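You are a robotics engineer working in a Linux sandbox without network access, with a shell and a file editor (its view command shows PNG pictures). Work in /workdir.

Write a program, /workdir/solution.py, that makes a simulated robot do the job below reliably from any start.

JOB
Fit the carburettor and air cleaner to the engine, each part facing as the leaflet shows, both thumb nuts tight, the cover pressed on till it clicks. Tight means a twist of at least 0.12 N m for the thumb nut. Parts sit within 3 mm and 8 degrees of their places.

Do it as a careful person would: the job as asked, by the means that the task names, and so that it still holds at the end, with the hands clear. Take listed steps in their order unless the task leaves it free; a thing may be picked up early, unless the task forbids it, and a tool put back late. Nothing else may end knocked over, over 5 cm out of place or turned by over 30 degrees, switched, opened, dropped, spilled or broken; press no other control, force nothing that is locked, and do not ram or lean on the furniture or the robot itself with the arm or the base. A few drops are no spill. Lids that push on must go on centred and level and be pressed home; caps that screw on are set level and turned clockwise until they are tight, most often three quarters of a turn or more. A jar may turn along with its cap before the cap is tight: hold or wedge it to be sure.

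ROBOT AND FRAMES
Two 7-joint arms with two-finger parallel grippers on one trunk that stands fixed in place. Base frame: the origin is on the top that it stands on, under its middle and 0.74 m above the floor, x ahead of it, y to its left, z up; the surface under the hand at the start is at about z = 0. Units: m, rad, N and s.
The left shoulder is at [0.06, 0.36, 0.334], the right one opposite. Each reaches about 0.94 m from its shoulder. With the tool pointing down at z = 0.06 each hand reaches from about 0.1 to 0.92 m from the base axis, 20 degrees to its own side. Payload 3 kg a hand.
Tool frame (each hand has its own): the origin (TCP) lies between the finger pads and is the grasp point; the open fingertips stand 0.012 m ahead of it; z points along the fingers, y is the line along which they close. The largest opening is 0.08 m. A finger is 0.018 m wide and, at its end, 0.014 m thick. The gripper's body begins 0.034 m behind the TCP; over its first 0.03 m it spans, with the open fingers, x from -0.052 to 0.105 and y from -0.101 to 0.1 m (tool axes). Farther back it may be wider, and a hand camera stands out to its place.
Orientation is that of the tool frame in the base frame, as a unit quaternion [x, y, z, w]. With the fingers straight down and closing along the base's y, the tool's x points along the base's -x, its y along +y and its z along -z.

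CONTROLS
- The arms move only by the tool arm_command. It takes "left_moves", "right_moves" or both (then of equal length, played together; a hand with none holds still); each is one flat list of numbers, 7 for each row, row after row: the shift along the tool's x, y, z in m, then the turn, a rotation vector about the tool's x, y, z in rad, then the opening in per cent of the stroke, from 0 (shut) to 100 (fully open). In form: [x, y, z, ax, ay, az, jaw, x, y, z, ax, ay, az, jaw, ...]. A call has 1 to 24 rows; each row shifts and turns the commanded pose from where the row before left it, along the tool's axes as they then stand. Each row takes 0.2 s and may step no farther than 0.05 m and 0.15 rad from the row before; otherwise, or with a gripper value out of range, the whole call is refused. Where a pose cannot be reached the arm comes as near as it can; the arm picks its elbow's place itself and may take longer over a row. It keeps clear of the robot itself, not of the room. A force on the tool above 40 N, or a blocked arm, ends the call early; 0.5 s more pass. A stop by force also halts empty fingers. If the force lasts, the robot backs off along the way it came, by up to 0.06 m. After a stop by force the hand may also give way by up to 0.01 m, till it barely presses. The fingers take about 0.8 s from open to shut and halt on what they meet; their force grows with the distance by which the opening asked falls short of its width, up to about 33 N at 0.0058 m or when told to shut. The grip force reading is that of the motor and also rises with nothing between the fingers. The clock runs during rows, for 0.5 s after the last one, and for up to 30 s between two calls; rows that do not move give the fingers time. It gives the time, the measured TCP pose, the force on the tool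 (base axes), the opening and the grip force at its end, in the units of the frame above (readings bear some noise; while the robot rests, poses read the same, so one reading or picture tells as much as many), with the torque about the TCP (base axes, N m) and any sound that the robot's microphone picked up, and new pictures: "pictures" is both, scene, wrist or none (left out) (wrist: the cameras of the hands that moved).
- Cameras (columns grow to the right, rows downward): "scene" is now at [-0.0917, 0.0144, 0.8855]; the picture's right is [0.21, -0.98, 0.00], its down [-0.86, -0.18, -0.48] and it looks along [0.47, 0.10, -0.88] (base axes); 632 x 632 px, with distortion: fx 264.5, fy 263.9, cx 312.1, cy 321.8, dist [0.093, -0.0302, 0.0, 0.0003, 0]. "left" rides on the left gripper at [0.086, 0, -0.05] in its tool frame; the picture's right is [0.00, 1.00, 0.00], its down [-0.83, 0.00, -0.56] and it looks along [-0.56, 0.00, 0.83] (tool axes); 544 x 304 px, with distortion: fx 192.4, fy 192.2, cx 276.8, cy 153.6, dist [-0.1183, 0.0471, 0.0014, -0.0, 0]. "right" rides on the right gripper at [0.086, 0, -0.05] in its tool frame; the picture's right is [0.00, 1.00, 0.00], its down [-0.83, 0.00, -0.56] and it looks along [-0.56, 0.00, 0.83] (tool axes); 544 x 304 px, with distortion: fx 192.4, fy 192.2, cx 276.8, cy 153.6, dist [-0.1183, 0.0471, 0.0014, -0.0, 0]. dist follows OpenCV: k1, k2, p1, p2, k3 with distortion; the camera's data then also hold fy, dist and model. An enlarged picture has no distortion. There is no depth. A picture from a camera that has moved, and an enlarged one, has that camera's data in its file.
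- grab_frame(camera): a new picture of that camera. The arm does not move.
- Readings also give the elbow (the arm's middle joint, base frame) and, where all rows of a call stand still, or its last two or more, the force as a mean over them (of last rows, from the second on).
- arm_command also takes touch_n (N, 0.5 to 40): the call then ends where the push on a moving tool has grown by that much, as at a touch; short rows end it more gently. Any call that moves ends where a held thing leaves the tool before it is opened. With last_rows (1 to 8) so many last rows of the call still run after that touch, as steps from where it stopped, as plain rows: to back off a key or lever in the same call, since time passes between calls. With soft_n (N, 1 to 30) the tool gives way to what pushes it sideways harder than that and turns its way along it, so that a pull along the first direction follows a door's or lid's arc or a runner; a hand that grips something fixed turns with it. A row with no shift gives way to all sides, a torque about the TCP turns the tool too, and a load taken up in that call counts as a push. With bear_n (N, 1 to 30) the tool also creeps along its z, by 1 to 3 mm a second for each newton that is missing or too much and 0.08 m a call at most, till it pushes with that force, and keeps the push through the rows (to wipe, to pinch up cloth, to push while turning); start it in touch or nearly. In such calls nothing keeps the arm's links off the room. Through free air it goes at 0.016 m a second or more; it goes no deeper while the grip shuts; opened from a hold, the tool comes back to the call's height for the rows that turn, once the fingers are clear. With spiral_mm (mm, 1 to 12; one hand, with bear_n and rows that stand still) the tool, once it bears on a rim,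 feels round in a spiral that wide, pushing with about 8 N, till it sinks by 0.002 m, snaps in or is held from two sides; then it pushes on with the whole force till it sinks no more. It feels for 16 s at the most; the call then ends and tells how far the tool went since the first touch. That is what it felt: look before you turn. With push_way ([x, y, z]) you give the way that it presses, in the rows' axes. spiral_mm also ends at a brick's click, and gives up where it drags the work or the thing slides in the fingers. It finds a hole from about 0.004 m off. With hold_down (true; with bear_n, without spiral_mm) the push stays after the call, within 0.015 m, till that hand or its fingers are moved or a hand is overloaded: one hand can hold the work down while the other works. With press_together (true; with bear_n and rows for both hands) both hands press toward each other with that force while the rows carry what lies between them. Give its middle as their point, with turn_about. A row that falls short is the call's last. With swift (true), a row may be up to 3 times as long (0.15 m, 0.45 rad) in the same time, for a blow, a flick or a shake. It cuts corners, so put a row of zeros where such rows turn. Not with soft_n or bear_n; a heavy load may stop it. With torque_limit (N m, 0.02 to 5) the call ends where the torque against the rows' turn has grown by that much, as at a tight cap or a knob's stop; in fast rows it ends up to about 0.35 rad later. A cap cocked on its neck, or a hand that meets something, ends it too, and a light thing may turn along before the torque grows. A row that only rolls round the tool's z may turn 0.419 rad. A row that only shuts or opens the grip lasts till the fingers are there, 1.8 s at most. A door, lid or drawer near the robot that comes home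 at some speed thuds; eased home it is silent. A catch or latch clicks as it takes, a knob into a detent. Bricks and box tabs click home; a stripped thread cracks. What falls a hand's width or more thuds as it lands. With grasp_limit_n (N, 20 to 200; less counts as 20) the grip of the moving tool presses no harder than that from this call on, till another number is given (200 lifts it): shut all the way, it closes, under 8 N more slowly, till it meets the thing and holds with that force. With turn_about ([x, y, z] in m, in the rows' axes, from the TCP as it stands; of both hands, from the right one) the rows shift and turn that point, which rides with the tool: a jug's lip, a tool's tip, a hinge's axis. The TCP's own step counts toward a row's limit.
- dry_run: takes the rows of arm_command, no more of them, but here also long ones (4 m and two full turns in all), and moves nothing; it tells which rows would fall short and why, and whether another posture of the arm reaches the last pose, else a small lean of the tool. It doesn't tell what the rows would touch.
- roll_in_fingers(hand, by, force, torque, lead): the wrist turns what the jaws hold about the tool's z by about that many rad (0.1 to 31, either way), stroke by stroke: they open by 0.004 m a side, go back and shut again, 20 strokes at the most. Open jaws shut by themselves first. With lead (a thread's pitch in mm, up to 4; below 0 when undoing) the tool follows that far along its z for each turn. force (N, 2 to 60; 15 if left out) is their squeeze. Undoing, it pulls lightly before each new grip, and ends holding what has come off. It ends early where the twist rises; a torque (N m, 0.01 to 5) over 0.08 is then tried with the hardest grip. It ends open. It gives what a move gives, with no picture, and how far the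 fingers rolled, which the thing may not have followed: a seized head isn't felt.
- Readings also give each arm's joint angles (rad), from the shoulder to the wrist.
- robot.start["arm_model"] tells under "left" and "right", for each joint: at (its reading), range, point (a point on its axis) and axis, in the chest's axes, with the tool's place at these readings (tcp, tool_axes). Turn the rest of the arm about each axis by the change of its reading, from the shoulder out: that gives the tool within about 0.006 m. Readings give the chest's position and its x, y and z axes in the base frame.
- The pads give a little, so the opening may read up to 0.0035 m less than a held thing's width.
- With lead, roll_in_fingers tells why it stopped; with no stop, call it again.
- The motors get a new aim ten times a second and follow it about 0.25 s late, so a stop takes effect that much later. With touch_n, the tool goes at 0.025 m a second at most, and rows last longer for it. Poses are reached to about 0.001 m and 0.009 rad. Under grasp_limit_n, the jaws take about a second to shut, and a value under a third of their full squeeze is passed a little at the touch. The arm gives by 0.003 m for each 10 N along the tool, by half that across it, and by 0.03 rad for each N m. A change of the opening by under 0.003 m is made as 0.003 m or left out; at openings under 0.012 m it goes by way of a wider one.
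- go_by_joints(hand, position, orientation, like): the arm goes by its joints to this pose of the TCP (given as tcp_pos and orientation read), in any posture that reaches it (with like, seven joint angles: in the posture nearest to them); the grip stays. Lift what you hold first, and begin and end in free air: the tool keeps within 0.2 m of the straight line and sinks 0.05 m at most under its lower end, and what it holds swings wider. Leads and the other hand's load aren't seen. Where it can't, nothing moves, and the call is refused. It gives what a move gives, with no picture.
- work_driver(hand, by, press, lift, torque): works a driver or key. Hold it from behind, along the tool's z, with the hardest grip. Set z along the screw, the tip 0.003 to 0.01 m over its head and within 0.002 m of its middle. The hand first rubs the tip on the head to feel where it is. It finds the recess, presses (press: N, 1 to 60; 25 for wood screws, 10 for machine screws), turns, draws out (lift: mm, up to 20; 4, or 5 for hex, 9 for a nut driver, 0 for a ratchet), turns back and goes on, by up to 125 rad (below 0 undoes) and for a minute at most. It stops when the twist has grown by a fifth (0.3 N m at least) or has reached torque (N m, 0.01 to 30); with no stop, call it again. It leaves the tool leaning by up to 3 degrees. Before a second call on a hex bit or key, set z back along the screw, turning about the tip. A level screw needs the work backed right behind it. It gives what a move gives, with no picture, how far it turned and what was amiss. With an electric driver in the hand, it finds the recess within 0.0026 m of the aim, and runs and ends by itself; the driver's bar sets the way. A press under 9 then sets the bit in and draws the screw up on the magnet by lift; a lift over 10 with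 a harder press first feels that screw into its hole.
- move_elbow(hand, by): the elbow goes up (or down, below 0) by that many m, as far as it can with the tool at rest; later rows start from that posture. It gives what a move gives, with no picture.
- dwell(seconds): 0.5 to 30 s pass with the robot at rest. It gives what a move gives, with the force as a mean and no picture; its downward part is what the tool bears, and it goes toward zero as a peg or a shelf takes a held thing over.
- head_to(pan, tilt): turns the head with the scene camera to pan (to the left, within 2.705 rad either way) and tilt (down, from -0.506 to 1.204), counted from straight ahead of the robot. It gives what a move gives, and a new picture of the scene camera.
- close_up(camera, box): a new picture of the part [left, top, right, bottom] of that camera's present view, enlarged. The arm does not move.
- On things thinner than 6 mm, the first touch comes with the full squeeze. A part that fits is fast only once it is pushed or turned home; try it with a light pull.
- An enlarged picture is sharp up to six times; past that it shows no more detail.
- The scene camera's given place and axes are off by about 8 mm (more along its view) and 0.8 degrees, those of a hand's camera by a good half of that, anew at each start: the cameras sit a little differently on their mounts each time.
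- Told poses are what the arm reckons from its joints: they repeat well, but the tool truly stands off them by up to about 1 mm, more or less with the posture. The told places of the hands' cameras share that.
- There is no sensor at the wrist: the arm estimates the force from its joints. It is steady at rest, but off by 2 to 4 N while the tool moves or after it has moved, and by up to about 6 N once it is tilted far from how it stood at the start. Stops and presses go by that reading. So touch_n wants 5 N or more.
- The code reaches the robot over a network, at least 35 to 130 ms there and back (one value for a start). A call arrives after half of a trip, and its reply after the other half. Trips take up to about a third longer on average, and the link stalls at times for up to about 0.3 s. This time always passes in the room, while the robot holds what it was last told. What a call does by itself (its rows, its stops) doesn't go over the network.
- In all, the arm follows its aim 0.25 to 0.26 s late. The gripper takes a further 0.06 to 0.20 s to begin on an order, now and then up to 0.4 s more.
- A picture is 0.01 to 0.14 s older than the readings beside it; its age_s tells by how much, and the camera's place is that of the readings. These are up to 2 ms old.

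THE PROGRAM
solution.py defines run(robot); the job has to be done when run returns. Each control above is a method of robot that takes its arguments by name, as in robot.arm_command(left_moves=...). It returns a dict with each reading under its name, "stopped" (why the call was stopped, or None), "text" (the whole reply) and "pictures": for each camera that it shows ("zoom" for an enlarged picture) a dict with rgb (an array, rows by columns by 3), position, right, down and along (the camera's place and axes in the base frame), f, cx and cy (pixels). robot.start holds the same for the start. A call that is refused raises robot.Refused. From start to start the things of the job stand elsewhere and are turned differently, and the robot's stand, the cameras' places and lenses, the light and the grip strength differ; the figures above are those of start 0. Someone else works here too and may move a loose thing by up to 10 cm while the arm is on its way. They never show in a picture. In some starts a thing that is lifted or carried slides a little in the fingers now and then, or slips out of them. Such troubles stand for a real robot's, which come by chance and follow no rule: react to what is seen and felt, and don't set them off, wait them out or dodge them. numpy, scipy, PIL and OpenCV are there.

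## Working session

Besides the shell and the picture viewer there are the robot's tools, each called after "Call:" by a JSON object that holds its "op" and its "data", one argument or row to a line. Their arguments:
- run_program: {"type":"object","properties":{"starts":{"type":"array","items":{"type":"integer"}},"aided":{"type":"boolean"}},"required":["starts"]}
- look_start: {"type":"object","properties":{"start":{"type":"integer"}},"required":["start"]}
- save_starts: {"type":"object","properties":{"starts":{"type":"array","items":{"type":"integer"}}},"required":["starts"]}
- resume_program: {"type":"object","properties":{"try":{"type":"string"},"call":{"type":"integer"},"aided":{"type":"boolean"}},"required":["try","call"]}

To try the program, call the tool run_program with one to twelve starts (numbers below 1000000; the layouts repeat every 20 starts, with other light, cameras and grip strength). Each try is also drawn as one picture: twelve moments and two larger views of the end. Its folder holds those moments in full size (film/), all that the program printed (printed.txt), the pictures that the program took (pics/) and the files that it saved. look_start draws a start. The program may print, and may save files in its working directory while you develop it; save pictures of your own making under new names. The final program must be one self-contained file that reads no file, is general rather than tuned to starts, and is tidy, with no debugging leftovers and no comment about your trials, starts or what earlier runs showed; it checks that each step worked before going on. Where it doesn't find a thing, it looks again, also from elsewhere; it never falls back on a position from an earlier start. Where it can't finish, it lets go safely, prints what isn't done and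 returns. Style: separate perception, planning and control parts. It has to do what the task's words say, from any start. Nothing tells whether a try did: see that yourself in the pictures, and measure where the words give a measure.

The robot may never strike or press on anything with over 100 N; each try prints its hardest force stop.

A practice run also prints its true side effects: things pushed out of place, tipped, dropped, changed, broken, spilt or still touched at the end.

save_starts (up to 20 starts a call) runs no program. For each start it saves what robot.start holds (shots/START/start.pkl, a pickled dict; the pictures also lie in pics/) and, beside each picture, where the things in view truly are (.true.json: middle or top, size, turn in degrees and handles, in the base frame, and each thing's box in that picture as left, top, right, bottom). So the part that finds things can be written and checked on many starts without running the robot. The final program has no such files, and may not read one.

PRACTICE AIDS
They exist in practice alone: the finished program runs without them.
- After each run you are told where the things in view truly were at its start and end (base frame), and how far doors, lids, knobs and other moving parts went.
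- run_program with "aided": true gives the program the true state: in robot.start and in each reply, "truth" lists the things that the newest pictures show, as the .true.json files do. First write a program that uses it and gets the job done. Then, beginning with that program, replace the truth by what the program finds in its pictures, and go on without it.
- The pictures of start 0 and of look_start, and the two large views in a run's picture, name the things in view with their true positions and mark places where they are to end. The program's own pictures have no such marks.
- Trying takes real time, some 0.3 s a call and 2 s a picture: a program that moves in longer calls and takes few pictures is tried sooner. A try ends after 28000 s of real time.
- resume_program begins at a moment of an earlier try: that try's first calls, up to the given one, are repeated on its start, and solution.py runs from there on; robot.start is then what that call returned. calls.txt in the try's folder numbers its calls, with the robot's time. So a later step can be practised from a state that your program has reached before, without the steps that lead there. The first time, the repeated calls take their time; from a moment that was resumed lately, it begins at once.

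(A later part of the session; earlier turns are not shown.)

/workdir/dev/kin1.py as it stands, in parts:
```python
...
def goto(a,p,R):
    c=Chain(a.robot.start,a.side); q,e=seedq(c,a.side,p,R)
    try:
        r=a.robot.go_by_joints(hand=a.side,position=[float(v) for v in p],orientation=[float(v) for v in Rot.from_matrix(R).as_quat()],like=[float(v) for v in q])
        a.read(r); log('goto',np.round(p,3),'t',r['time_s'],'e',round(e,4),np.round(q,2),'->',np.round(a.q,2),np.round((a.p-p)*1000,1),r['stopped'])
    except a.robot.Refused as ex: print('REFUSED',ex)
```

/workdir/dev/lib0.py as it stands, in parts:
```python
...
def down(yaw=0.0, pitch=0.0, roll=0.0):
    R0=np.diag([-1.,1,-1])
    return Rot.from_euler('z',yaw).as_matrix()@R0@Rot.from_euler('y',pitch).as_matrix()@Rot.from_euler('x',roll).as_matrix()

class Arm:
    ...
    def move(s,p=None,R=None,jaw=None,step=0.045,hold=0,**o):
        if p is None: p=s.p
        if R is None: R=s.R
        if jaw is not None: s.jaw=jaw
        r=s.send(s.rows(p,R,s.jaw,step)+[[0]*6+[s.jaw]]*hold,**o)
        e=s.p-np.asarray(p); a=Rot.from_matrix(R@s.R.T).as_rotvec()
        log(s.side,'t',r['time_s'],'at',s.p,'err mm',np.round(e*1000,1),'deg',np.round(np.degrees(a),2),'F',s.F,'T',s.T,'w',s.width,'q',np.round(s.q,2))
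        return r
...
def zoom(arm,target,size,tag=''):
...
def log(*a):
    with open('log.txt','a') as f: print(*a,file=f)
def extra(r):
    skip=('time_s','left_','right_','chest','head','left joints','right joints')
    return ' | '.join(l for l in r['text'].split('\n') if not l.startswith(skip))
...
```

```bash
cd /workdir && cut -c1-330 runs/007_start19/log.txt
```

```text
goto [ 0.45 -0.55  0.35] t 1.3 e 0.0 [-0.44 -0.36 -0.01  2.4  -0.    1.1  -0.45] -> [-0.42 -0.36 -0.03  2.4  -0.01  1.1  -0.44] [0.3 0.  0.1] None
===== gasket
goto [0.37  0.025 0.27 ] t 3.9 e 0.0 [ 0.81 -0.19  0.02  2.46  0.    0.87 -0.75] -> [ 0.78 -0.19  0.04  2.46  0.01  0.87 -0.75] [0.  0.1 0.1] None
left t 5.3 at [0.3698 0.0248 0.1161] err mm [-0.2 -0.2 -0.4] deg [ 0.16 -0.16  0.  ] F [-1.   1.9 -0.2] T [-0.12 -0.09  0.04] w 0.056 q [ 0.76  0.15  0.06  2.55 -0.01  0.45 -0.74]
left t 8.2 at [0.3701 0.025  0.0568] err mm [0.1 0.  0.3] deg [0. 0. 0.] F [-1.4  0.8 -0.7] T [ 0.02 -0.26  0.02] w 0.056 q [ 0.81  0.32  0.01  2.52  0.    0.29 -0.75]
left t 10.1 at [0.3696 0.0255 0.026 ] err mm [-0.4  0.5 -0.5] deg [-0.32 -0.    0.  ] F [-0.6  0.9 -0.3] T [ 0.11 -0.18  0.06] w 0.056 q [ 0.82  0.42  0.    2.5  -0.01  0.23 -0.74]
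left t 12.8 at [0.3695 0.0256 0.0264] err mm [-0.1  0.1  0.4] deg [0. 0. 0.] F [ 0.2  1.6 -0.3] T [-0.05 -0.04 -0.02] w 0.037 q [ 0.82  0.42  0.    2.5  -0.01  0.23 -0.74]
grip 17.7 
left t 14.6 at [0.3702 0.0257 0.0564] err mm [ 0.2  0.7 -0.1] deg [ 0.   -0.16 -0.  ] F [ 0.1  0.5 -0.5] T [ 0.09  0.   -0.04] w 0.037 q [ 0.82  0.32  0.    2.52 -0.02  0.3  -0.74]
left t 16.1 at [0.3692 0.0251 0.27  ] err mm [-0.8  0.1  0. ] deg [-0.    0.16  0.  ] F [-0.6  0.8 -0.4] T [-0.01 -0.14  0.04] w 0.037 q [ 0.79 -0.19  0.04  2.46  0.    0.88 -0.75]
goto [ 0.374 -0.149  0.27 ] t 17.9 e 0.0 [ 1.01  0.21  0.01  1.96 -0.    0.97 -0.55] -> [ 0.97  0.21  0.05  1.96 -0.01  0.97 -0.55] [ 0.3 -0.2 -0.1] None
left t 18.9 at [ 0.3739 -0.1494  0.2067] err mm [-0.6  0.  -0.2] deg [-0.16 -0.    0.  ] F [-1.2  1.  -0.4] T [ 0.07 -0.26 -0.01] w 0.037 q [ 0.96  0.3   0.06  2.01 -0.02  0.83 -0.54]
left t 20.7 at [ 0.3745 -0.1491  0.185 ] err mm [0.  0.3 0.1] deg [-0.16 -0.    0.  ] F [-0.8  1.7  0.1] T [-0.11 -0.31  0.03] w 0.037 q [ 0.96  0.33  0.06  2.03 -0.03  0.78 -0.53]
STOP stopped in row 17 (left hand): the force on the tool changed by as much as was asked; the commanded pose now lies on the row's line, as far along as the tool got
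left t 24.9 at [ 0.375  -0.15    0.1102] err mm [ 0.5 -0.6  6.8] deg [0.32 0.   0.  ] F [-1.3  1.1  1.6] T [-0.01 -0.23  0.  ] w 0.037 q [ 0.98  0.47  0.03  2.04 -0.02  0.62 -0.54]
stopped in row 17 (left hand): the force on the tool changed by as much as was asked; the commanded pose now lies on the row's line, as far along as the tool got bottom at 0.1028
left t 25.8 at [ 0.375  -0.1499  0.1109] err mm [ 0.   0.1 -0.3] deg [0. 0. 0.] F [-0.5  1.3  0.5] T [-0.03 -0.13 -0.03] w 0.037 q [ 0.98  0.47  0.03  2.04 -0.02  0.63 -0.54]
left t 28.1 at [ 0.375  -0.1499  0.1109] err mm [0. 0. 0.] deg [0. 0. 0.] F [-0.4  1.3  0.5] T [-0.04 -0.12 -0.01] w 0.046 q [ 0.98  0.47  0.03  2.04 -0.02  0.63 -0.54]

left t 31.1 at [ 0.3746 -0.1494  0.1711] err mm [-0.4  0.5  0.2] deg [-0.   -0.   -0.08] F [-0.8  1.9 -0.6] T [-0.07 -0.22  0.1 ] w 0.046 q [ 0.97  0.35  0.04  2.04 -0.02  0.74 -0.54]
TRUTH [('intake gasket', [0.375, -0.151, 0.099], -90.0, 0), ('short engine', [0.375, -0.145, 0.09], -90.0, 0)]
left t 32.1 at [ 0.3745 -0.1497  0.2307] err mm [-0.1 -0.3 -0.4] deg [0.16 0.   0.08] F [-0.7  1.6 -0.7] T [-0.01 -0.26  0.03] w 0.046 q [ 0.96  0.26  0.06  2.   -0.01  0.87 -0.55]
===== insulator
goto [0.262 0.129 0.27 ] t 34.5 e 0.0 [ 0.84 -0.71  0.01  2.89  0.01  0.97 -1.3 ] -> [ 0.85 -0.72  0.    2.89  0.    0.96 -1.3 ] [-0.4  0.6  0.3] None
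left t 35.8 at [0.2623 0.1288 0.1192] err mm [ 0.3 -0.2  0.2] deg [-0.1  -0.05 -0.13] F [-0.8  0.5  0.3] T [ 0.02 -0.14  0.05] w 0.08 q [ 0.85 -0.22  0.    3.01  0.01  0.34 -1.3 ]
left t 38.8 at [0.2621 0.129  0.0583] err mm [ 0.1  0.  -0.7] deg [0. 0. 0.] F [-0.7  1.2  0.2] T [ 0.1  -0.13  0.02] w 0.08 q [ 0.84  0.08  0.01  2.98  0.    0.08 -1.3 ]
left t 40.6 at [0.2617 0.1291 0.0291] err mm [-0.3  0.1  0.1] deg [-0.1  -0.05 -0.13] F [-0.8  0.7 -0.3] T [ 0.11 -0.31  0.08] w 0.08 q [ 0.85  0.23  0.    2.95 -0.01 -0.04 -1.29]
left t 43.6 at [0.2617 0.1291 0.0291] err mm [0. 0. 0.] deg [0. 0. 0.] F [-0.7  0.8 -0.3] T [ 0.09 -0.3   0.08] w 0.0611 q [ 0.85  0.23  0.    2.96 -0.01 -0.04 -1.29]
grip 18.1 
left t 45.3 at [0.262  0.1292 0.0594] err mm [0.  0.2 0.4] deg [0. 0. 0.] F [-0.7  0.2 -0.6] T [ 0.05 -0.2   0.01] w 0.0611 q [ 0.83  0.08  0.02  2.99 -0.01  0.08 -1.29]
left t 46.9 at [0.2613 0.1294 0.2694] err mm [-0.7  0.4 -0.6] deg [0. 0. 0.] F [-1.   0.   0.1] T [ 0.16 -0.21  0.2 ] w 0.0611 q [ 0.83 -0.71  0.03  2.89  0.02  0.97 -1.31]
goto [ 0.375 -0.15   0.27 ] t 50.8 e 0.0 [ 1.01  0.21  0.    1.96 -0.    0.97  1.02] -> [ 0.95  0.22  0.07  1.95 -0.02  0.98  1.02] [-0.3 -0.3  0.1] None
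left t 51.8 at [ 0.3754 -0.1497  0.2186] err mm [ 0.3  0.6 -0. ] deg [ 0.   -0.11 -0.34] F [-0.3  1.4  0.2] T [0.03 0.02 0.07] w 0.0611 q [ 0.95  0.28  0.07  2.   -0.02  0.86  1.04]
left t 53.6 at [ 0.375  -0.1503  0.1962] err mm [-0.1  0.  -0.4] deg [0.23 0.46 0.23] F [ 0.2  0.8 -0.2] T [ 0.03 -0.11  0.14] w 0.0611 q [ 0.95  0.32  0.07  2.02 -0.04  0.8   1.04]
STOP stopped in row 15 (left hand): the force on the tool changed by as much as was asked; the commanded pose now lies on the row's line, as far along as the tool got
left t 57.1 at [ 0.3757 -0.1504  0.1346] err mm [ 0.6 -0.1 18. ] deg [ 0.   -0.11  0.34] F [0.  1.6 0.5] T [ 0.   -0.06  0.03] w 0.0611 q [ 0.99  0.43  0.03  2.03 -0.02  0.68  1.02]
stopped in row 15 (left hand): the force on the tool changed by as much as was asked; the commanded pose now lies on the row's line, as far along as the tool got bottom at 0.11549999999999999
left t 58.0 at [ 0.3755 -0.1505  0.1354] err mm [-0.2 -0.1 -0.2] deg [0. 0. 0.] F [-0.5  2.   0.1] T [-0.05 -0.12  0.09] w 0.0611 q [ 0.99  0.43  0.03  2.03 -0.02  0.69  1.02]
left t 60.1 at [ 0.3755 -0.1505  0.1354] err mm [0. 0. 0.] deg [-0.   -0.   -0.57] F [-0.3  1.9  0.5] T [-0.05 -0.05  0.15] w 0.07 q [ 0.99  0.43  0.03  2.03 -0.02  0.69  1.03]

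left t 63.1 at [ 0.375  -0.1506  0.1959] err mm [-0.5 -0.1  0.5] deg [0. 0. 0.] F [-1.7  1.5 -1.4] T [ 0.01 -0.25 -0.02] w 0.07 q [ 0.98  0.32  0.04  2.01 -0.01  0.81  1.03]
TRUTH [('insulator block', [0.375, -0.151, 0.108], -90.0, 0), ('intake gasket', [0.375, -0.151, 0.099], -90.0, 0), ('short engine', [0.375, -0.145, 0.09], -90.0, 0)]
left t 64.1 at [ 0.3754 -0.1506  0.2551] err mm [ 0.4  0.  -0.8] deg [0. 0. 0.] F [-1.9  1.  -0.6] T [ 0.06 -0.36 -0.01] w 0.07 q [ 0.98  0.23  0.04  1.97 -0.01  0.94  1.03]
===== baffle
goto [0.3   0.215 0.27 ] t 66.3 e 0.0 [ 0.5  -0.65 -0.03  2.81  0.1   1.21  0.43] -> [ 0.51 -0.66 -0.03  2.82  0.1   1.2   0.44] [-0.8  0.1  0.4] None
left t 67.7 at [0.3224 0.2153 0.1136] err mm [ 0.6  0.3 -0.1] deg [ 0.01 -0.15  0.11] F [-0.8  0.7  0.6] T [ 0.   -0.24 -0.01] w 0.08 q [ 0.52 -0.14 -0.05  2.89  0.18  0.62  0.31]
left t 70.7 at [0.3071 0.2155 0.0555] err mm [ 0.2  0.5 -0.1] deg [ 0.    0.11 -0.  ] F [0.3 0.6 0.6] T [ 0.17 -0.11  0.1 ] w 0.08 q [ 0.55  0.07 -0.02  2.91  0.33  0.4   0.21]
left t 72.5 at [0.2992 0.2149 0.0264] err mm [-0.3 -0.1 -0.1] deg [ 0.07 -0.04 -0.36] F [-0.4  1.   0.9] T [ 0.1  -0.07  0.22] w 0.08 q [0.53 0.2  0.04 2.89 0.46 0.29 0.13]
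left t 75.3 at [0.2993 0.2149 0.0264] err mm [0.1 0.  0. ] deg [0. 0. 0.] F [-0.6  0.9  1.1] T [ 0.1  -0.07  0.23] w 0.0677 q [0.53 0.2  0.04 2.89 0.46 0.29 0.13]
grip 18.4 
left t 77.1 at [0.3075 0.2147 0.056 ] err mm [ 0.6 -0.3  0.4] deg [0. 0. 0.] F [-0.7  1.1 -0.2] T [ 0.01 -0.14  0.03] w 0.0677 q [ 0.55  0.07 -0.02  2.9   0.34  0.4   0.22]
left t 78.6 at [0.2979 0.2142 0.2698] err mm [-1.6 -0.8 -0.2] deg [-0.11 -0.    0.01] F [-0.5  1.1 -0.9] T [ 0.12 -0.21 -0.05] w 0.0677 q [ 0.52 -0.65 -0.04  2.82  0.1   1.2   0.45]
goto [ 0.375 -0.15   0.27 ] t 81.2 e 0.0 [ 0.97  0.29 -0.01  1.82  0.22  1.18  0.86] -> [0.95 0.29 0.01 1.83 0.22 1.18 0.86] [-0.1 -0.   0. ] None
left t 82.1 at [ 0.3746 -0.1496  0.2072] err mm [-0.2  0.5  0.3] deg [-0.01 -0.15 -0.11] F [-1.   1.1  1.2] T [-0.01 -0.27  0.03] w 0.0677 q [0.95 0.37 0.02 1.88 0.23 1.05 0.83]
left t 84.0 at [ 0.3751 -0.1499  0.1845] err mm [ 0.3  0.2 -0.4] deg [-0.13 -0.04 -0.1 ] F [-1.4  1.3  0.2] T [ 0.04 -0.33  0.05] w 0.0677 q [0.94 0.4  0.02 1.89 0.23 1.   0.83]
STOP stopped in row 12 (left hand): the force on the tool changed by as much as was asked; the commanded pose now lies on the row's line, as far along as the tool got
left t 87.1 at [ 0.3749 -0.1503  0.1339] err mm [ 0.1 -0.2 13. ] deg [-0.06 -0.04  0.47] F [0.6 1.9 0.1] T [ 0.03 -0.06  0.04] w 0.0677 q [0.97 0.49 0.   1.91 0.26 0.91 0.78]
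stopped in row 12 (left hand): the force on the tool changed by as much as was asked; the commanded pose now lies on the row's line, as far along as the tool got bottom at 0.1265
left t 87.9 at [ 0.3748 -0.1499  0.1347] err mm [-0.1  0.4 -0.2] deg [-0.1   0.    0.13] F [-0.3  0.7 -0.2] T [ 0.09 -0.18  0.06] w 0.0677 q [0.97 0.48 0.   1.9  0.26 0.92 0.78]
left t 90.1 at [ 0.3748 -0.1499  0.1347] err mm [0. 0. 0.] deg [0. 0. 0.] F [-0.2  0.7  0. ] T [ 0.1  -0.17  0.05] w 0.0757 q [0.97 0.48 0.   1.9  0.26 0.92 0.78]

left t 93.0 at [ 0.375  -0.15    0.1948] err mm [ 0.2 -0.1  0.1] deg [ 0.1  -0.   -0.13] F [-1.4  0.6  0.2] T [ 0.12 -0.31  0.  ] w 0.0757 q [ 0.97  0.39 -0.    1.88  0.24  1.03  0.82]
TRUTH [('insulator block', [0.375, -0.151, 0.107], -90.0, 0), ('baffle plate', [0.374, -0.15, 0.127], -91.0, 0), ('intake gasket', [0.375, -0.151, 0.099], -90.0, 0), ('short engine', [0.375, -0.145, 0.09], -90.0, 0)]
left t 94.0 at [ 0.375  -0.1499  0.255 ] err mm [0.  0.1 0.2] deg [-0.1   0.    0.13] F [-0.5  0.8  0. ] T [ 0.08 -0.16  0.09] w 0.0757 q [0.96 0.31 0.   1.84 0.22 1.15 0.85]
===== gasket2
goto [0.29  0.025 0.27 ] t 96.8 e 0.0 [ 0.98 -0.35 -0.01  2.61 -0.01  0.88 -0.6 ] -> [ 0.95 -0.35  0.02  2.61  0.01  0.87 -0.61] [-0.4 -0.2  0. ] None
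left t 98.2 at [0.2905 0.0257 0.1168] err mm [0.5 0.7 0.3] deg [-0.24 -0.24  0.  ] F [-1.2  1.9  0.2] T [-0.05 -0.28  0.13] w 0.0557 q [ 0.93  0.04  0.04  2.71 -0.    0.4  -0.6 ]
left t 101.1 at [0.2902 0.0244 0.0565] err mm [ 0.2 -0.6  0. ] deg [0.16 0.16 0.  ] F [-0.9  0.5  0.2] T [ 0.12 -0.26  0.05] w 0.0557 q [ 0.93  0.24  0.04  2.68 -0.04  0.22 -0.58]
left t 102.9 at [0.29  0.025 0.026] err mm [ 0.   0.  -0.5] deg [-0.08 -0.08  0.  ] F [-0.6  1.2  0.7] T [ 0.05 -0.12  0.04] w 0.0557 q [ 0.94  0.35  0.02  2.66 -0.05  0.14 -0.56]
left t 105.9 at [0.29   0.025  0.0259] err mm [ 0.   0.  -0.1] deg [0. 0. 0.] F [-0.6  1.2  0.7] T [ 0.05 -0.12  0.04] w 0.037 q [ 0.94  0.35  0.02  2.66 -0.05  0.14 -0.56]
grip 18.1 
left t 107.7 at [0.2895 0.0255 0.0569] err mm [-0.5  0.5  0.4] deg [0. 0. 0.] F [-2.   1.  -0.9] T [ 0.1  -0.27  0.  ] w 0.037 q [ 0.92  0.24  0.04  2.69 -0.04  0.22 -0.57]
left t 109.2 at [0.2895 0.0259 0.27  ] err mm [-0.5  0.9  0. ] deg [0. 0. 0.] F [-0.5  0.8 -0.2] T [ 0.03 -0.15  0.02] w 0.037 q [ 0.96 -0.35  0.01  2.61  0.    0.88 -0.61]
goto [ 0.375 -0.15   0.27 ] t 111.1 e 0.0 [ 1.01  0.21  0.01  1.96 -0.    0.97 -0.55] -> [ 0.96  0.21  0.06  1.96 -0.02  0.97 -0.54] [0.  0.  0.5] None
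left t 112.0 at [ 0.3746 -0.1505  0.2065] err mm [-0.4 -0.5  0.1] deg [-0.08 -0.08  0.16] F [-0.5  0.2  0.7] T [ 0.23 -0.13  0.12] w 0.037 q [ 0.95  0.3   0.07  2.01 -0.03  0.83 -0.54]
left t 113.9 at [ 0.3751 -0.1493  0.1837] err mm [ 0.1  0.7 -0.7] deg [-0.08 -0.24 -0.49] F [-0.6  1.2  0.3] T [-0.06 -0.11  0.06] w 0.037 q [ 0.95  0.34  0.07  2.02 -0.03  0.79 -0.52]
STOP stopped in row 9 (left hand): the force on the tool changed by as much as was asked; the commanded pose now lies on the row's line, as far along as the tool got
left t 116.4 at [ 0.3758 -0.1505  0.1513] err mm [ 0.8 -0.5 29.4] deg [-0.    0.16  0.  ] F [-0.4  1.6  1.2] T [ 0.01 -0.09  0.02] w 0.037 q [ 0.99  0.4   0.03  2.03 -0.02  0.71 -0.54]
stopped in row 9 (left hand): the force on the tool changed by as much as was asked; the commanded pose now lies on the row's line, as far along as the tool got bottom at 0.1444
left t 117.2 at [ 0.3749 -0.1501  0.1515] err mm [-0.9  0.4 -0.8] deg [0. 0. 0.] F [-0.5  1.8  0.8] T [-0.03 -0.21 -0.06] w 0.037 q [ 0.99  0.39  0.03  2.03 -0.02  0.71 -0.54]
left t 119.4 at [ 0.3749 -0.1501  0.1516] err mm [0.  0.  0.1] deg [0. 0. 0.] F [-0.7  1.7  0.4] T [-0.01 -0.24  0.  ] w 0.046 q [ 0.99  0.39  0.03  2.03 -0.02  0.71 -0.54]

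left t 122.3 at [ 0.375  -0.1494  0.2119] err mm [0.1 0.7 0.3] deg [0. 0. 0.] F [-0.3  1.5 -0.3] T [-0.08 -0.08 -0.04] w 0.046 q [ 0.98  0.29  0.04  2.01 -0.02  0.84 -0.54]
TRUTH [('intake gasket', [0.375, -0.15, 0.118], -89.0, 0), ('insulator block', [0.374, -0.15, 0.108], -90.0, 0), ('baffle plate', [0.374, -0.15, 0.128], -89.0, 0), ('intake gasket', [0.374, -0.15, 0.099], -90.0, 0), ('short engine', [0.375, -0.145, 0.09], -90.0, 0)]
left t 123.4 at [ 0.3753 -0.1497  0.2717] err mm [ 0.3 -0.3 -0.2] deg [ 0.08 -0.08  0.  ] F [-0.4  0.8 -0.1] T [ 0.11 -0.18  0.09] w 0.046 q [ 0.97  0.21  0.05  1.96 -0.01  0.97 -0.55]
===== carb
goto [0.441 0.151 0.27 ] t 125.2 e 0.0 [ 0.52 -0.26 -0.01  2.53 -0.    0.87 -0.63] -> [ 0.51 -0.26 -0.01  2.53 -0.    0.87 -0.63] [-0.4  0.5  0.2] None
left t 126.4 at [0.4415 0.1511 0.1359] err mm [ 0.6  0.1 -0.1] deg [-0.12 -0.19  0.35] F [-0.5  1.2  0.5] T [ 0.07 -0.27 -0.01] w 0.076 q [ 0.5   0.05  0.    2.61 -0.    0.48 -0.64]
left t 129.4 at [0.4406 0.1508 0.076 ] err mm [-0.3 -0.2  0. ] deg [-0.03  0.16  0.  ] F [-0.4 -0.3  0.6] T [ 0.22 -0.2   0.03] w 0.076 q [ 0.5   0.22  0.    2.61 -0.01  0.31 -0.63]
left t 131.2 at [0.4409 0.1505 0.0457] err mm [-0.  -0.5 -0.3] deg [-0.12 -0.19 -0.16] F [0.  0.6 1.2] T [ 0.04 -0.25  0.07] w 0.076 q [ 0.5   0.32  0.    2.59 -0.01  0.24 -0.62]
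left t 133.4 at [0.4409 0.1508 0.0459] err mm [0.  0.3 0.2] deg [ 0.06  0.1  -0.  ] F [-0.1  0.8  1.1] T [ 0.09 -0.09  0.06] w 0.0579 q [ 0.49  0.32  0.01  2.59 -0.    0.24 -0.63]
grip 36.8 
left t 135.1 at [0.4406 0.1508 0.0761] err mm [-0.3 -0.2  0.1] deg [ 0.19 -0.12 -0.  ] F [-0.3  0.4 -2.5] T [ 0.11 -0.07  0.1 ] w 0.0579 q [ 0.48  0.22  0.02  2.61 -0.    0.31 -0.63]
left t 136.7 at [0.4403 0.1508 0.2705] err mm [-0.6 -0.2  0.5] deg [0. 0. 0.] F [-0.6  1.  -1.9] T [ 0.22 -0.1  -0.01] w 0.0579 q [ 0.47 -0.26  0.03  2.52  0.01  0.88 -0.64]
goto [ 0.375 -0.15   0.27 ] t 139.7 e 0.0 [ 1.01  0.21  0.    1.96 -0.    0.97  1.02] -> [ 0.98  0.22  0.04  1.95 -0.01  0.97  1.03] [-0.1 -0.4 -0.1] None
left t 140.5 at [ 0.3753 -0.1496  0.2356] err mm [0.1 0.5 0.2] deg [0.   0.11 0.11] F [-1.4  1.6 -1.7] T [ 0.05 -0.26  0.11] w 0.0579 q [ 0.98  0.26  0.04  1.99 -0.02  0.89  1.03]
left t 142.3 at [ 0.3749 -0.1502  0.2137] err mm [-0.3 -0.1  0.3] deg [-0.11  0.11  0.11] F [-0.5  0.9 -1.6] T [ 0.01 -0.21  0.08] w 0.0579 q [ 0.97  0.29  0.04  2.   -0.02  0.85  1.03]
left t 145.5 at [ 0.375  -0.1503  0.1542] err mm [-0.2 -0.2  1.8] deg [ 0.   -0.11 -0.34] F [-1.7  2.2  4.2] T [ 0.16 -0.16  0.12] w 0.0579 q [ 0.97  0.39  0.05  2.03 -0.02  0.72  1.04]
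 bottom at 0.11829999999999999
left t 146.4 at [ 0.3751 -0.1503  0.1541] err mm [ 0.1  0.  -1.1] deg [ 0.11  0.   -0.  ] F [-1.5  1.5  3.7] T [ 0.13 -0.15  0.1 ] w 0.0579 q [ 0.97  0.39  0.05  2.03 -0.02  0.72  1.04]
left t 148.5 at [ 0.3752 -0.1504  0.153 ] err mm [ 0.1 -0.1 -1.1] deg [0. 0. 0.] F [-0.7  0.9  0.4] T [-0.02 -0.14  0.17] w 0.0659 q [ 0.97  0.39  0.05  2.03 -0.02  0.72  1.04]

left t 151.5 at [ 0.3744 -0.1505  0.2128] err mm [-0.8 -0.1 -0.2] deg [0. 0. 0.] F [-0.4  0.6 -0.6] T [ 0.06 -0.12 -0.04] w 0.0659 q [ 0.96  0.29  0.06  2.   -0.02  0.84  1.03]
TRUTH [('intake gasket', [0.375, -0.15, 0.118], -90.0, 0), ('insulator block', [0.374, -0.15, 0.107], -90.0, 0), ('baffle plate', [0.374, -0.15, 0.127], -89.0, 0), ('intake gasket', [0.374, -0.15, 0.099], -90.0, 0), ('new carburettor', [0.368, -0.148, 0.136], -90.0, 0), ('short engine', [0.375, -0.145, 0.09], -90.0, 0)]
left t 152.5 at [ 0.3749 -0.1501  0.2734] err mm [0.5 0.4 0.6] deg [0. 0. 0.] F [-1.   0.7 -1.5] T [ 0.14 -0.27  0.16] w 0.0659 q [ 0.96  0.21  0.06  1.95 -0.01  0.98  1.03]
goto [0.45 0.45 0.35] t 155.2 e 0.0 [-0.22 -0.47 -0.    2.5  -0.    1.11 -0.23] -> [-0.22 -0.47 -0.01  2.5  -0.    1.11 -0.22] [-0.3  0.3  0.5] None
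===== base
goto [ 0.437 -0.401  0.27 ] t 156.5 e 0.0 [-0.11 -0.44  0.    2.69  0.    0.89 -0.11] -> [-0.11 -0.44  0.    2.69 -0.    0.89 -0.11] [ 0.1  0.1 -0.5] None
right t 158.0 at [ 0.4367 -0.4012  0.1181] err mm [-0.3  0.3  0.1] deg [-0.34  0.11  0.  ] F [1.3 2.1 1.3] T [-0.18  0.3   0.2 ] w 0.0215 q [-0.11 -0.03  0.    2.8   0.02  0.37 -0.12]
right t 161.0 at [ 0.4375 -0.401   0.0582] err mm [0.5 0.5 0.2] deg [0. 0. 0.] F [0.8 0.6 1.2] T [-0.18  0.38  0.24] w 0.0215 q [-0.11  0.19  0.    2.77  0.03  0.18 -0.13]
STOP stopped in row 1 (right hand): the force on the tool changed by as much as was asked; the commanded pose now lies on the row's line, as far along as the tool got
right t 163.2 at [ 0.4372 -0.4013  0.0304] err mm [0.2 0.2 2.4] deg [ 0.11 -0.11  0.  ] F [1.  1.8 2. ] T [-0.18  0.27  0.05] w 0.0215 q [-0.09  0.3  -0.01  2.74  0.02  0.1  -0.12]
```

View /workdir/runs/007_start19/film.png

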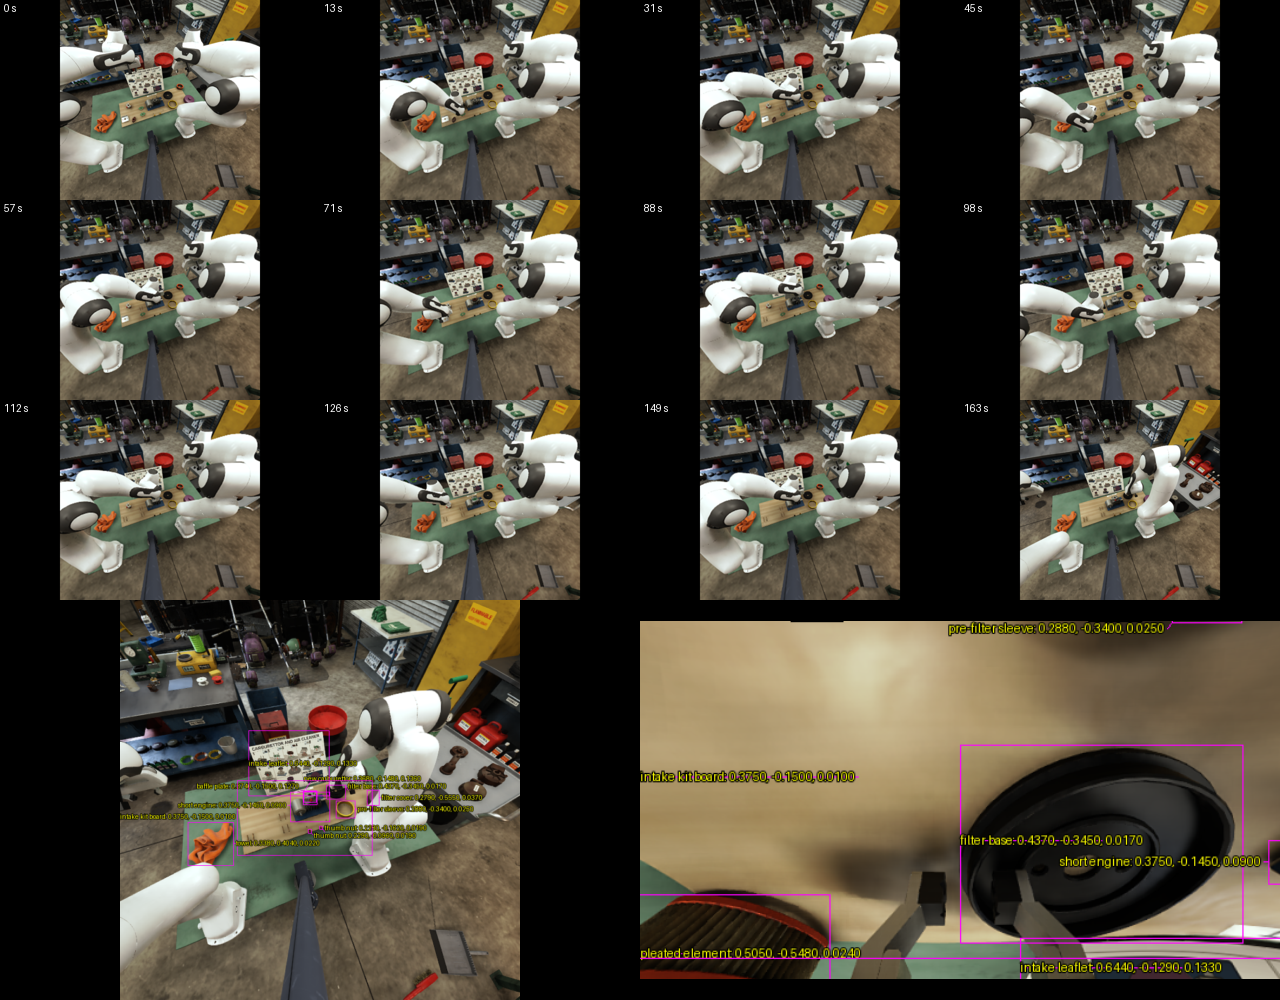

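```bash
cd /workdir
tail -12 runs/007_start19/calls.txt | cut -c1-200
```

```text
91 145.6 s close_up
92 146.4 s arm_command
93 148.5 s arm_command
94 151.5 s arm_command
95 151.6 s close_up
96 152.5 s arm_command
97 155.2 s go_by_joints
98 156.5 s go_by_joints
99 158.0 s arm_command
100 161.0 s arm_command
101 161.0 s close_up
102 163.2 s arm_command
```

```bash
cd /workdir && cat > dev/e2.py <<'E'
class Abort(Exception): pass
C=np.array([0.375,-0.1503,0.098])
def mv(A,*a,expect=False,**o):
    r=A.move(*a,**o)
    if r['stopped'] and not expect: raise Abort(r['stopped'])
    return r
def show(z):
    log('TRUTH',[ (t['name'],t['centre'],t['yaw'],t['tilt']) for t in z['truth'] if 'yaw' in t and abs(t['centre'][1]-C[1])<0.04 and t['centre'][2]>0.14 and t['centre'][0]<0.5])
def run(robot):
    L=Arm(robot,'left'); A=Arm(robot,'right')
    try:
        R=down(0); g=np.array([0.437,-0.345,0.0145+0.012])
        goto(A,[g[0],g[1],0.27],R)
        mv(A,g-0.09*R[:,2],R,jaw=97); mv(A,g-0.03*R[:,2],touch_n=8); zoom(A,g-[0,0,0.012],0.12,'base-pre')
        r=mv(A,g-[0,0,0.003],R,step=0.005,touch_n=6,expect=True); log('tips at',A.p[2]-0.012)
        mv(A,A.p+[0,0,0.001])
        r=mv(A,jaw=0,hold=6,grasp_limit_n=200); log('grip',r[A.side+'_grip_force'],extra(r))
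        if abs(A.width-0.071)>0.005: raise Abort('width')
        off=A.p[2]-0.010; c=C+[A.p[0]-g[0],0,0]
        mv(A,g-0.03*R[:,2],touch_n=10); mv(A,[g[0],g[1],0.27])
        goto(A,[c[0],c[1],0.27],R)
        mv(A,[c[0],c[1],0.1695+off+0.03],R); mv(A,[c[0],c[1],0.1695+off+0.008],R,hold=2,touch_n=8)
        zoom(A,[C[0],C[1],0.18],0.07,'base-over')
        r=mv(A,[c[0],c[1],0.1525+off-0.003],R,step=0.005,touch_n=7,expect=True); log(extra(r),'bottom at',A.p[2]-off)
        zoom(A,[C[0],C[1],0.16],0.07,'base-down')
        if A.p[2]-off>0.16: raise Abort('not on')
        r=mv(A,A.p+[0,0,0.001]); r=mv(A,jaw=97,hold=6); log(extra(r))
        mv(A,A.p+[0,0,0.06],touch_n=8); z=zoom(A,[C[0],C[1],0.16],0.12,'base-done'); show(z)
        mv(A,A.p+[0,0,0.06])
        # nut 1
        for k,(nx,ny,sy) in enumerate([(0.229,-0.096,0.022),(0.228,-0.162,-0.022)]):
            R=down(0,0.25 if k else 0); g=np.array([nx,ny,0.027+0.012-0.010])
            if k: R=down(np.radians(45),0.25)
            goto(A,[g[0]+0.05,g[1],0.27],R)
            mv(A,g-0.09*R[:,2],R,jaw=45); mv(A,g-0.03*R[:,2],touch_n=8); zoom(A,[nx,ny,0.027],0.05,'nut-pre')
            mv(A,g,R,touch_n=8); r=mv(A,jaw=0,hold=6,grasp_limit_n=200); log('grip',r[A.side+'_grip_force'],extra(r))
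            if abs(A.width-0.016)>0.004: raise Abort('width')
            off=A.p[2]-0.010
            mv(A,g-0.03*R[:,2],touch_n=10); mv(A,[g[0]+0.05,g[1],0.27])
            R2=down(np.pi/2,0.25 if k else 0); c=C+[0,sy,0]
            goto(A,[c[0],c[1],0.27],R2)
            mv(A,[c[0],c[1],0.1695+off+0.03],R2); mv(A,[c[0],c[1],0.1695+off+0.006],R2,hold=2,touch_n=8)
            zoom(A,[c[0],c[1],0.175],0.05,'nut-over')
            r=mv(A,[c[0],c[1],0.156+off],R2,step=0.003,touch_n=5,expect=True); log(extra(r),'bottom at',A.p[2]-off)
            z=zoom(A,[c[0],c[1],0.175],0.05,'nut-down'); show(z)
            return
    except Abort as e: print('ABORT',e)
E
cat dev/lib0.py dev/kin1.py dev/e2.py > solution.py
```

```text
(no output)
```

Call:
{"op": "resume_program", "data": {
  "try": "007_start19",
  "call": 97,
  "aided": true
}}

```text
start 19: the program ran to its end; ended at 167 s after 7 calls; force stops 0; side effects: none; picture: runs/008_start19/film.png
truly, at the start (base frame, m): intake gasket middle [0.29, 0.025, 0.02], turned -90.0 degrees; insulator block middle [0.262, 0.129, 0.018], turned 147.0 degrees; baffle plate middle [0.299, 0.215, 0.031], turned -90.0 degrees; intake gasket middle [0.37, 0.025, 0.02], turned -90.0 degrees; new carburettor middle [0.441, 0.158, 0.027], turned -155.0 degrees; filter base middle [0.437, -0.345, 0.017], turned -90.0 degrees; pleated element middle [0.505, -0.548, 0.024], turned -114.0 degrees; pre-filter sleeve middle [0.288, -0.34, 0.025], turned -90.0 degrees; thumb nut middle [0.229, -0.096, 0.019], turned -42.0 degrees; filter cover middle [0.279, -0.555, 0.037], turned -176.0 degrees; intake leaflet middle [0.644, -0.129, 0.133], turned -91.0 degrees; short engine middle [0.375, -0.145, 0.09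], turned -90.0 degrees; intake kit board middle [0.375, -0.15, 0.01], turned -90.0 degrees
truly, at the end (base frame, m): baffle plate middle [0.374, -0.15, 0.127], turned -89.0 degrees; new carburettor middle [0.368, -0.148, 0.136], turned -90.0 degrees; filter base middle [0.437, -0.345, 0.017], turned -90.0 degrees; pleated element middle [0.505, -0.548, 0.024], turned -114.0 degrees; pre-filter sleeve middle [0.288, -0.34, 0.025], turned -90.0 degrees; thumb nut middle [0.229, -0.096, 0.019], turned -42.0 degrees; thumb nut middle [0.228, -0.162, 0.019], turned -72.0 degrees; filter cover middle [0.279, -0.555, 0.037], turned -176.0 degrees; intake kit board middle [0.375, -0.15, 0.01], turned -90.0 degrees; short engine middle [0.375, -0.145, 0.09], turned -90.0 degrees; intake leaflet middle [0.644, -0.129, 0.133], turned -91.0 degrees; towel middle [0.338, 0.404, 0.022], its own corners [[0.307, 0.486, 0.003], [0.23, 0.409, 0.008], [0.449, 0.348, 0.003], [0.395, 0.474, 0.021]], 25% lying open
ABORT width
```

```bash
cd /workdir; cut -c1-260 runs/008_start19/log.txt; python3 -c "
import pickle,cv2
S=pickle.load(open('runs/008_start19/shots.pkl','rb'))
cv2.imwrite('pics/a.png',cv2.resize(S[0]['rgb'][...,::-1],None,fx=2,fy=2))"
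```

```text
goto [ 0.437 -0.345  0.27 ] t 156.8 e 0.0 [ 0.04 -0.44  0.    2.7   0.    0.89  0.04] -> [ 0.04 -0.44  0.    2.7  -0.    0.89  0.04] [0.3 0.7 0.2] None
right t 158.1 at [ 0.4369 -0.3445  0.1164] err mm [-0.1  0.5 -0.1] deg [0. 0. 0.] F [0.2 0.8 1.2] T [-0.13  0.06  0.01] w 0.08 q [ 0.04 -0.03  0.    2.8   0.    0.37  0.04]
right t 161.1 at [ 0.4364 -0.3449  0.0568] err mm [-0.6  0.1  0.3] deg [0. 0. 0.] F [0.8 0.3 2.2] T [-0.17  0.36  0.24] w 0.08 q [ 0.04  0.19  0.    2.78 -0.    0.17  0.04]
STOP stopped in row 6 (right hand): the force on the tool changed by as much as was asked; the commanded pose now lies on the row's line, as far along as the tool got
right t 163.0 at [ 0.4364 -0.3451  0.0349] err mm [-0.6 -0.1 11.4] deg [0. 0. 0.] F [0.9 2.2 0.6] T [-0.25  0.2  -0.06] w 0.0799 q [ 0.04  0.28  0.    2.76 -0.    0.11  0.04]
tips at 0.0229
right t 164.3 at [ 0.4369 -0.3454  0.0364] err mm [ 0.5 -0.3  0.5] deg [0. 0. 0.] F [-0.3  1.2  0.8] T [-0.12  0.14 -0.01] w 0.0779 q [ 0.04  0.27  0.    2.76 -0.    0.11  0.04]
right t 167.1 at [ 0.4368 -0.3453  0.0362] err mm [-0.1  0.1 -0.2] deg [0. 0. 0.] F [-0.2  1.3  0.8] T [-0.14  0.15 -0.02] w 0.0 q [ 0.04  0.27  0.    2.76 -0.    0.11  0.04]
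grip 28.8 
```

View /workdir/pics/a.png

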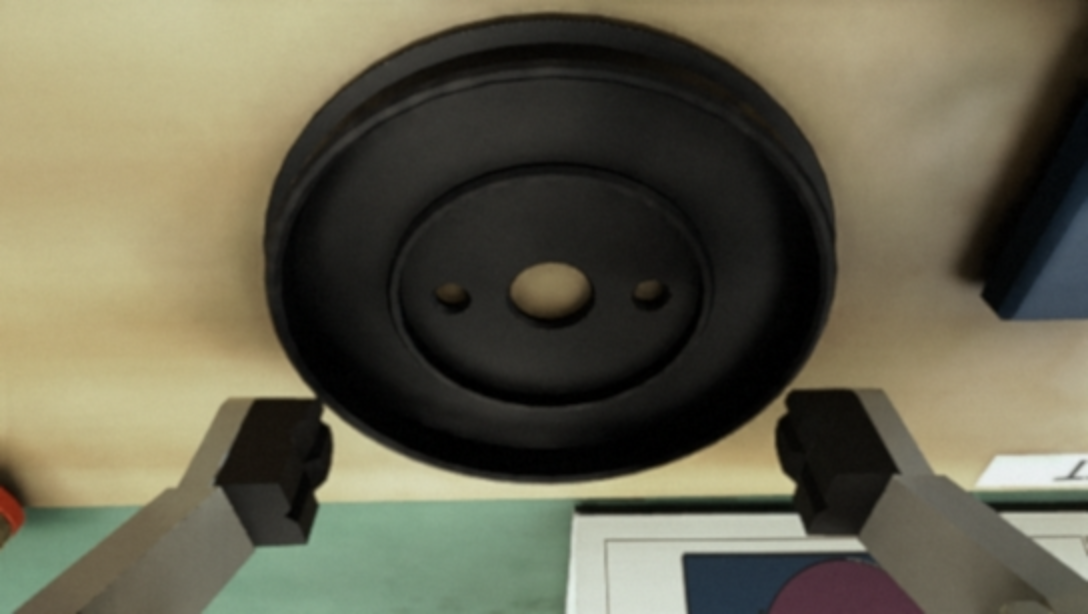

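```bash
cd /workdir && sed -i 's/R,jaw=97)/R,jaw=94)/; s/mv(A,jaw=97,hold=6)/mv(A,jaw=95,hold=6)/' dev/e2.py && cat dev/lib0.py dev/kin1.py dev/e2.py > solution.py
```

```text
(no output)
```

Call:
{"op": "resume_program", "data": {
  "try": "007_start19",
  "call": 97,
  "aided": true
}}

```text
start 19: the program ran to its end; ended at 205 s after 34 calls; force stops 0; side effects: ca nut0 is still touched; picture: runs/009_start19/film.png
truly, at the start (base frame, m): intake gasket middle [0.29, 0.025, 0.02], turned -90.0 degrees; insulator block middle [0.262, 0.129, 0.018], turned 147.0 degrees; baffle plate middle [0.299, 0.215, 0.031], turned -90.0 degrees; intake gasket middle [0.37, 0.025, 0.02], turned -90.0 degrees; new carburettor middle [0.441, 0.158, 0.027], turned -155.0 degrees; filter base middle [0.437, -0.345, 0.017], turned -90.0 degrees; pleated element middle [0.505, -0.548, 0.024], turned -114.0 degrees; pre-filter sleeve middle [0.288, -0.34, 0.025], turned -90.0 degrees; thumb nut middle [0.229, -0.096, 0.019], turned -42.0 degrees; filter cover middle [0.279, -0.555, 0.037], turned -176.0 degrees; intake leaflet middle [0.644, -0.129, 0.133], turned -91.0 degrees; short engine middle [0.375, -0.145, 0.09], turned -90.0 degrees; intake kit board middle [0.375, -0.15, 0.01], turned -90.0 degrees
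truly, at the end (base frame, m): baffle plate middle [0.375, -0.15, 0.127], turned -89.0 degrees; new carburettor middle [0.369, -0.148, 0.136], turned -90.0 degrees; filter base middle [0.376, -0.15, 0.16], turned -90.0 degrees; pleated element middle [0.505, -0.548, 0.024], turned -114.0 degrees; pre-filter sleeve middle [0.288, -0.34, 0.025], turned -90.0 degrees; thumb nut middle [0.375, -0.128, 0.171], turned 49.0 degrees; thumb nut middle [0.228, -0.162, 0.019], turned -72.0 degrees; filter cover middle [0.279, -0.556, 0.037], turned -176.0 degrees; short engine middle [0.375, -0.145, 0.09], turned -90.0 degrees; intake kit board middle [0.375, -0.15, 0.01], turned -90.0 degrees; intake leaflet middle [0.644, -0.129, 0.133], turned -91.0 degrees; towel middle [0.338, 0.404, 0.022], its own corners [[0.307, 0.486, 0.003], [0.23, 0.409, 0.008], [0.449, 0.348, 0.003], [0.395, 0.474, 0.021]], 25% lying open
```

```bash
cd /workdir && cut -c1-260 runs/009_start19/log.txt | sed 's/ q \[.*//' ; cat > dev/sh.py <<'E'
import pickle,cv2,sys,numpy as np
S=pickle.load(open(sys.argv[1]+'/shots.pkl','rb'))
cols=int(sys.argv[2]) if len(sys.argv)>2 else 3
idx=[int(a) for a in sys.argv[3:]] or range(len(S))
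ims=[]
for i in idx:
    im=cv2.resize(S[i]['rgb'][...,::-1],(544,306)).copy(); cv2.putText(im,f"{i} {S[i]['tag']}",(4,16),0,0.55,(0,255,255),1); ims.append(im)
while len(ims)%cols: ims.append(ims[0]*0)
cv2.imwrite('pics/a.png',np.vstack([np.hstack(ims[k:k+cols]) for k in range(0,len(ims),cols)]))
E
python3 dev/sh.py runs/009_start19 3
```

```text
goto [ 0.437 -0.345  0.27 ] t 156.8 e 0.0 [ 0.04 -0.44  0.    2.7   0.    0.89  0.04] -> [ 0.04 -0.44  0.    2.7  -0.    0.89  0.04] [0.3 0.7 0.2] None
right t 158.1 at [ 0.4369 -0.3445  0.1163] err mm [-0.1  0.5 -0.2] deg [ 0.11 -0.11  0.  ] F [0.3 0.7 0.6] T [-0.1   0.06  0.04] w 0.075
right t 161.1 at [ 0.437  -0.3449  0.0567] err mm [0.  0.1 0.2] deg [-0.46  0.23  0.  ] F [0.6 0.6 1.5] T [-0.21  0.32  0.33] w 0.075
STOP stopped in row 7 (right hand): the force on the tool changed by as much as was asked; the commanded pose now lies on the row's line, as far along as the tool got
right t 163.4 at [ 0.4369 -0.3449  0.0263] err mm [-0.1  0.1  2.8] deg [ 0.   -0.11  0.  ] F [1.1 1.8 1.4] T [-0.18  0.18 -0.07] w 0.075
tips at 0.0143
right t 164.2 at [ 0.4371 -0.345   0.0275] err mm [ 0.2 -0.1  0.2] deg [ 0.11 -0.   -0.  ] F [0.5 1.  0.9] T [-0.17  0.12 -0.21] w 0.075
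right t 166.3 at [ 0.437  -0.3449  0.0275] err mm [-0.1  0.1  0. ] deg [0. 0. 0.] F [-0.7  2.3  3.5] T [-0.49  0.06 -0.22] w 0.0691
grip 36.8 
right t 168.0 at [ 0.4366 -0.345   0.056 ] err mm [-0.4  0.  -0.5] deg [0. 0. 0.] F [ 0.3  1.2 -0.4] T [-0.13  0.18 -0.23] w 0.0691
right t 169.6 at [ 0.4368 -0.3458  0.2702] err mm [-0.2 -0.8  0.2] deg [-0.   -0.11  0.  ] F [ 1.2  0.2 -0.7] T [-0.01  0.17 -0.02] w 0.0691
goto [ 0.375 -0.15   0.27 ] t 171.2 e 0.0 [ 0.57 -0.44  0.02  2.69  0.01  0.89  0.58] -> [ 0.56 -0.44  0.03  2.69  0.02  0.89  0.57] [-0.1 -0.3 -0.2] None
right t 172.4 at [ 0.3753 -0.15    0.2172] err mm [0.3 0.3 0.2] deg [ 0.   -0.11  0.  ] F [ 0.8  1.4 -0.4] T [-0.4   0.19 -0.01] w 0.0691
right t 174.2 at [ 0.3748 -0.1498  0.1952] err mm [-0.2  0.5  0.2] deg [0.23 0.34 0.  ] F [0.8 0.4 0.5] T [0.03 0.28 0.04] w 0.0691
STOP stopped in row 6 (right hand): the force on the tool changed by as much as was asked; the commanded pose now lies on the row's line, as far along as the tool got
right t 176.3 at [ 0.375  -0.1506  0.1699] err mm [ 0.  -0.3  2.9] deg [-0.34  0.   -0.11] F [-0.3  1.9  1.7] T [-0.06  0.05  0.23] w 0.0691
stopped in row 6 (right hand): the force on the tool changed by as much as was asked; the commanded pose now lies on the row's line, as far along as the tool got bottom at 0.15239999999999998
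right t 177.1 at [ 0.3749 -0.1508  0.1707] err mm [-0.1 -0.2 -0.2] deg [-0.11 -0.    0.  ] F [-0.1  2.2  0.6] T [-0.05  0.05  0.19] w 0.0691
right t 179.3 at [ 0.3749 -0.1508  0.1707] err mm [0. 0. 0.] deg [0. 0. 0.] F [-0.1  2.1  1.4] T [-0.04  0.04  0.21] w 0.0761

right t 182.2 at [ 0.375  -0.151   0.2311] err mm [ 0.1 -0.2  0.4] deg [0. 0. 0.] F [0.8 0.7 0.3] T [-0.08  0.2  -0.1 ] w 0.0761
TRUTH [('filter base', [0.375, -0.151, 0.16], -90.0, 0)]
right t 183.3 at [ 0.3753 -0.1508  0.2913] err mm [0.3 0.2 0.2] deg [-0.   -0.    0.11] F [2.3 1.3 0.9] T [-0.13  0.51 -0.15] w 0.0761
goto [ 0.279 -0.096  0.27 ] t 184.6 e 0.0 [ 0.9  -0.57 -0.02  2.79 -0.01  0.92  0.89] -> [ 0.87 -0.56  0.    2.79  0.    0.92  0.88] [-0.1  0.3 -0.2] None
right t 186.0 at [ 0.2288 -0.0963  0.1195] err mm [-0.2 -0.3  0.5] deg [ 0.11 -0.11  0.  ] F [0.5 1.1 1.6] T [-0.22  0.23  0.17] w 0.0361
right t 188.9 at [ 0.2293 -0.0956  0.0592] err mm [0.3 0.4 0.2] deg [0. 0. 0.] F [0.2 2.  0.8] T [-0.16  0.04  0.1 ] w 0.0361
right t 190.8 at [ 0.2293 -0.0953  0.0284] err mm [ 0.3  0.7 -0.6] deg [-0.34  0.    0.  ] F [0.1 0.7 1.3] T [0.   0.12 0.08] w 0.0361
right t 193.1 at [ 0.229  -0.0965  0.0283] err mm [-0.3 -1.2 -0.1] deg [0. 0. 0.] F [0.1 1.1 1.4] T [0.01 0.11 0.09] w 0.0149
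grip 37.0 
right t 194.9 at [ 0.2296 -0.0962  0.0594] err mm [ 0.6 -0.2  0.4] deg [0. 0. 0.] F [ 0.7  0.7 -0.1] T [-0.21  0.1  -0.02] w 0.0149
right t 196.5 at [ 0.2774 -0.0945  0.27  ] err mm [-1.6  1.5  0. ] deg [0. 0. 0.] F [-0.1  0.9 -0.3] T [-0.21  0.19 -0.29] w 0.015
goto [ 0.375 -0.128  0.27 ] t 199.7 e 0.0 [ 0.62 -0.4   0.01  2.66  0.01  0.88 -0.94] -> [ 0.62 -0.4   0.01  2.66  0.    0.88 -0.93] [0.2 0.  0.3] None
right t 200.7 at [ 0.3748 -0.1277  0.2174] err mm [-0.2  0.6 -0.4] deg [ 0.    0.16 -0.16] F [-0.8  1.8  1.1] T [-0.36 -0.12  0.12] w 0.015
right t 202.6 at [ 0.3749 -0.1296  0.194 ] err mm [-0.1 -1.3  0.2] deg [-0.16 -0.32 -0.16] F [0.5 0.6 0.2] T [-0.13  0.23  0.07] w 0.015
STOP stopped in row 6 (right hand): the force on the tool changed by as much as was asked; the commanded pose now lies on the row's line, as far along as the tool got
right t 204.5 at [ 0.375  -0.1281  0.1822] err mm [0.  0.2 7.9] deg [0.   0.16 0.32] F [ 0.8 -0.2  2.7] T [-0.06  0.18  0.16] w 0.015
stopped in row 6 (right hand): the force on the tool changed by as much as was asked; the commanded pose now lies on the row's line, as far along as the tool got bottom at 0.1639
TRUTH [('filter base', [0.376, -0.15, 0.16], -90.0, 0), ('thumb nut', [0.375, -0.128, 0.171], 49.0, 0)]
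```

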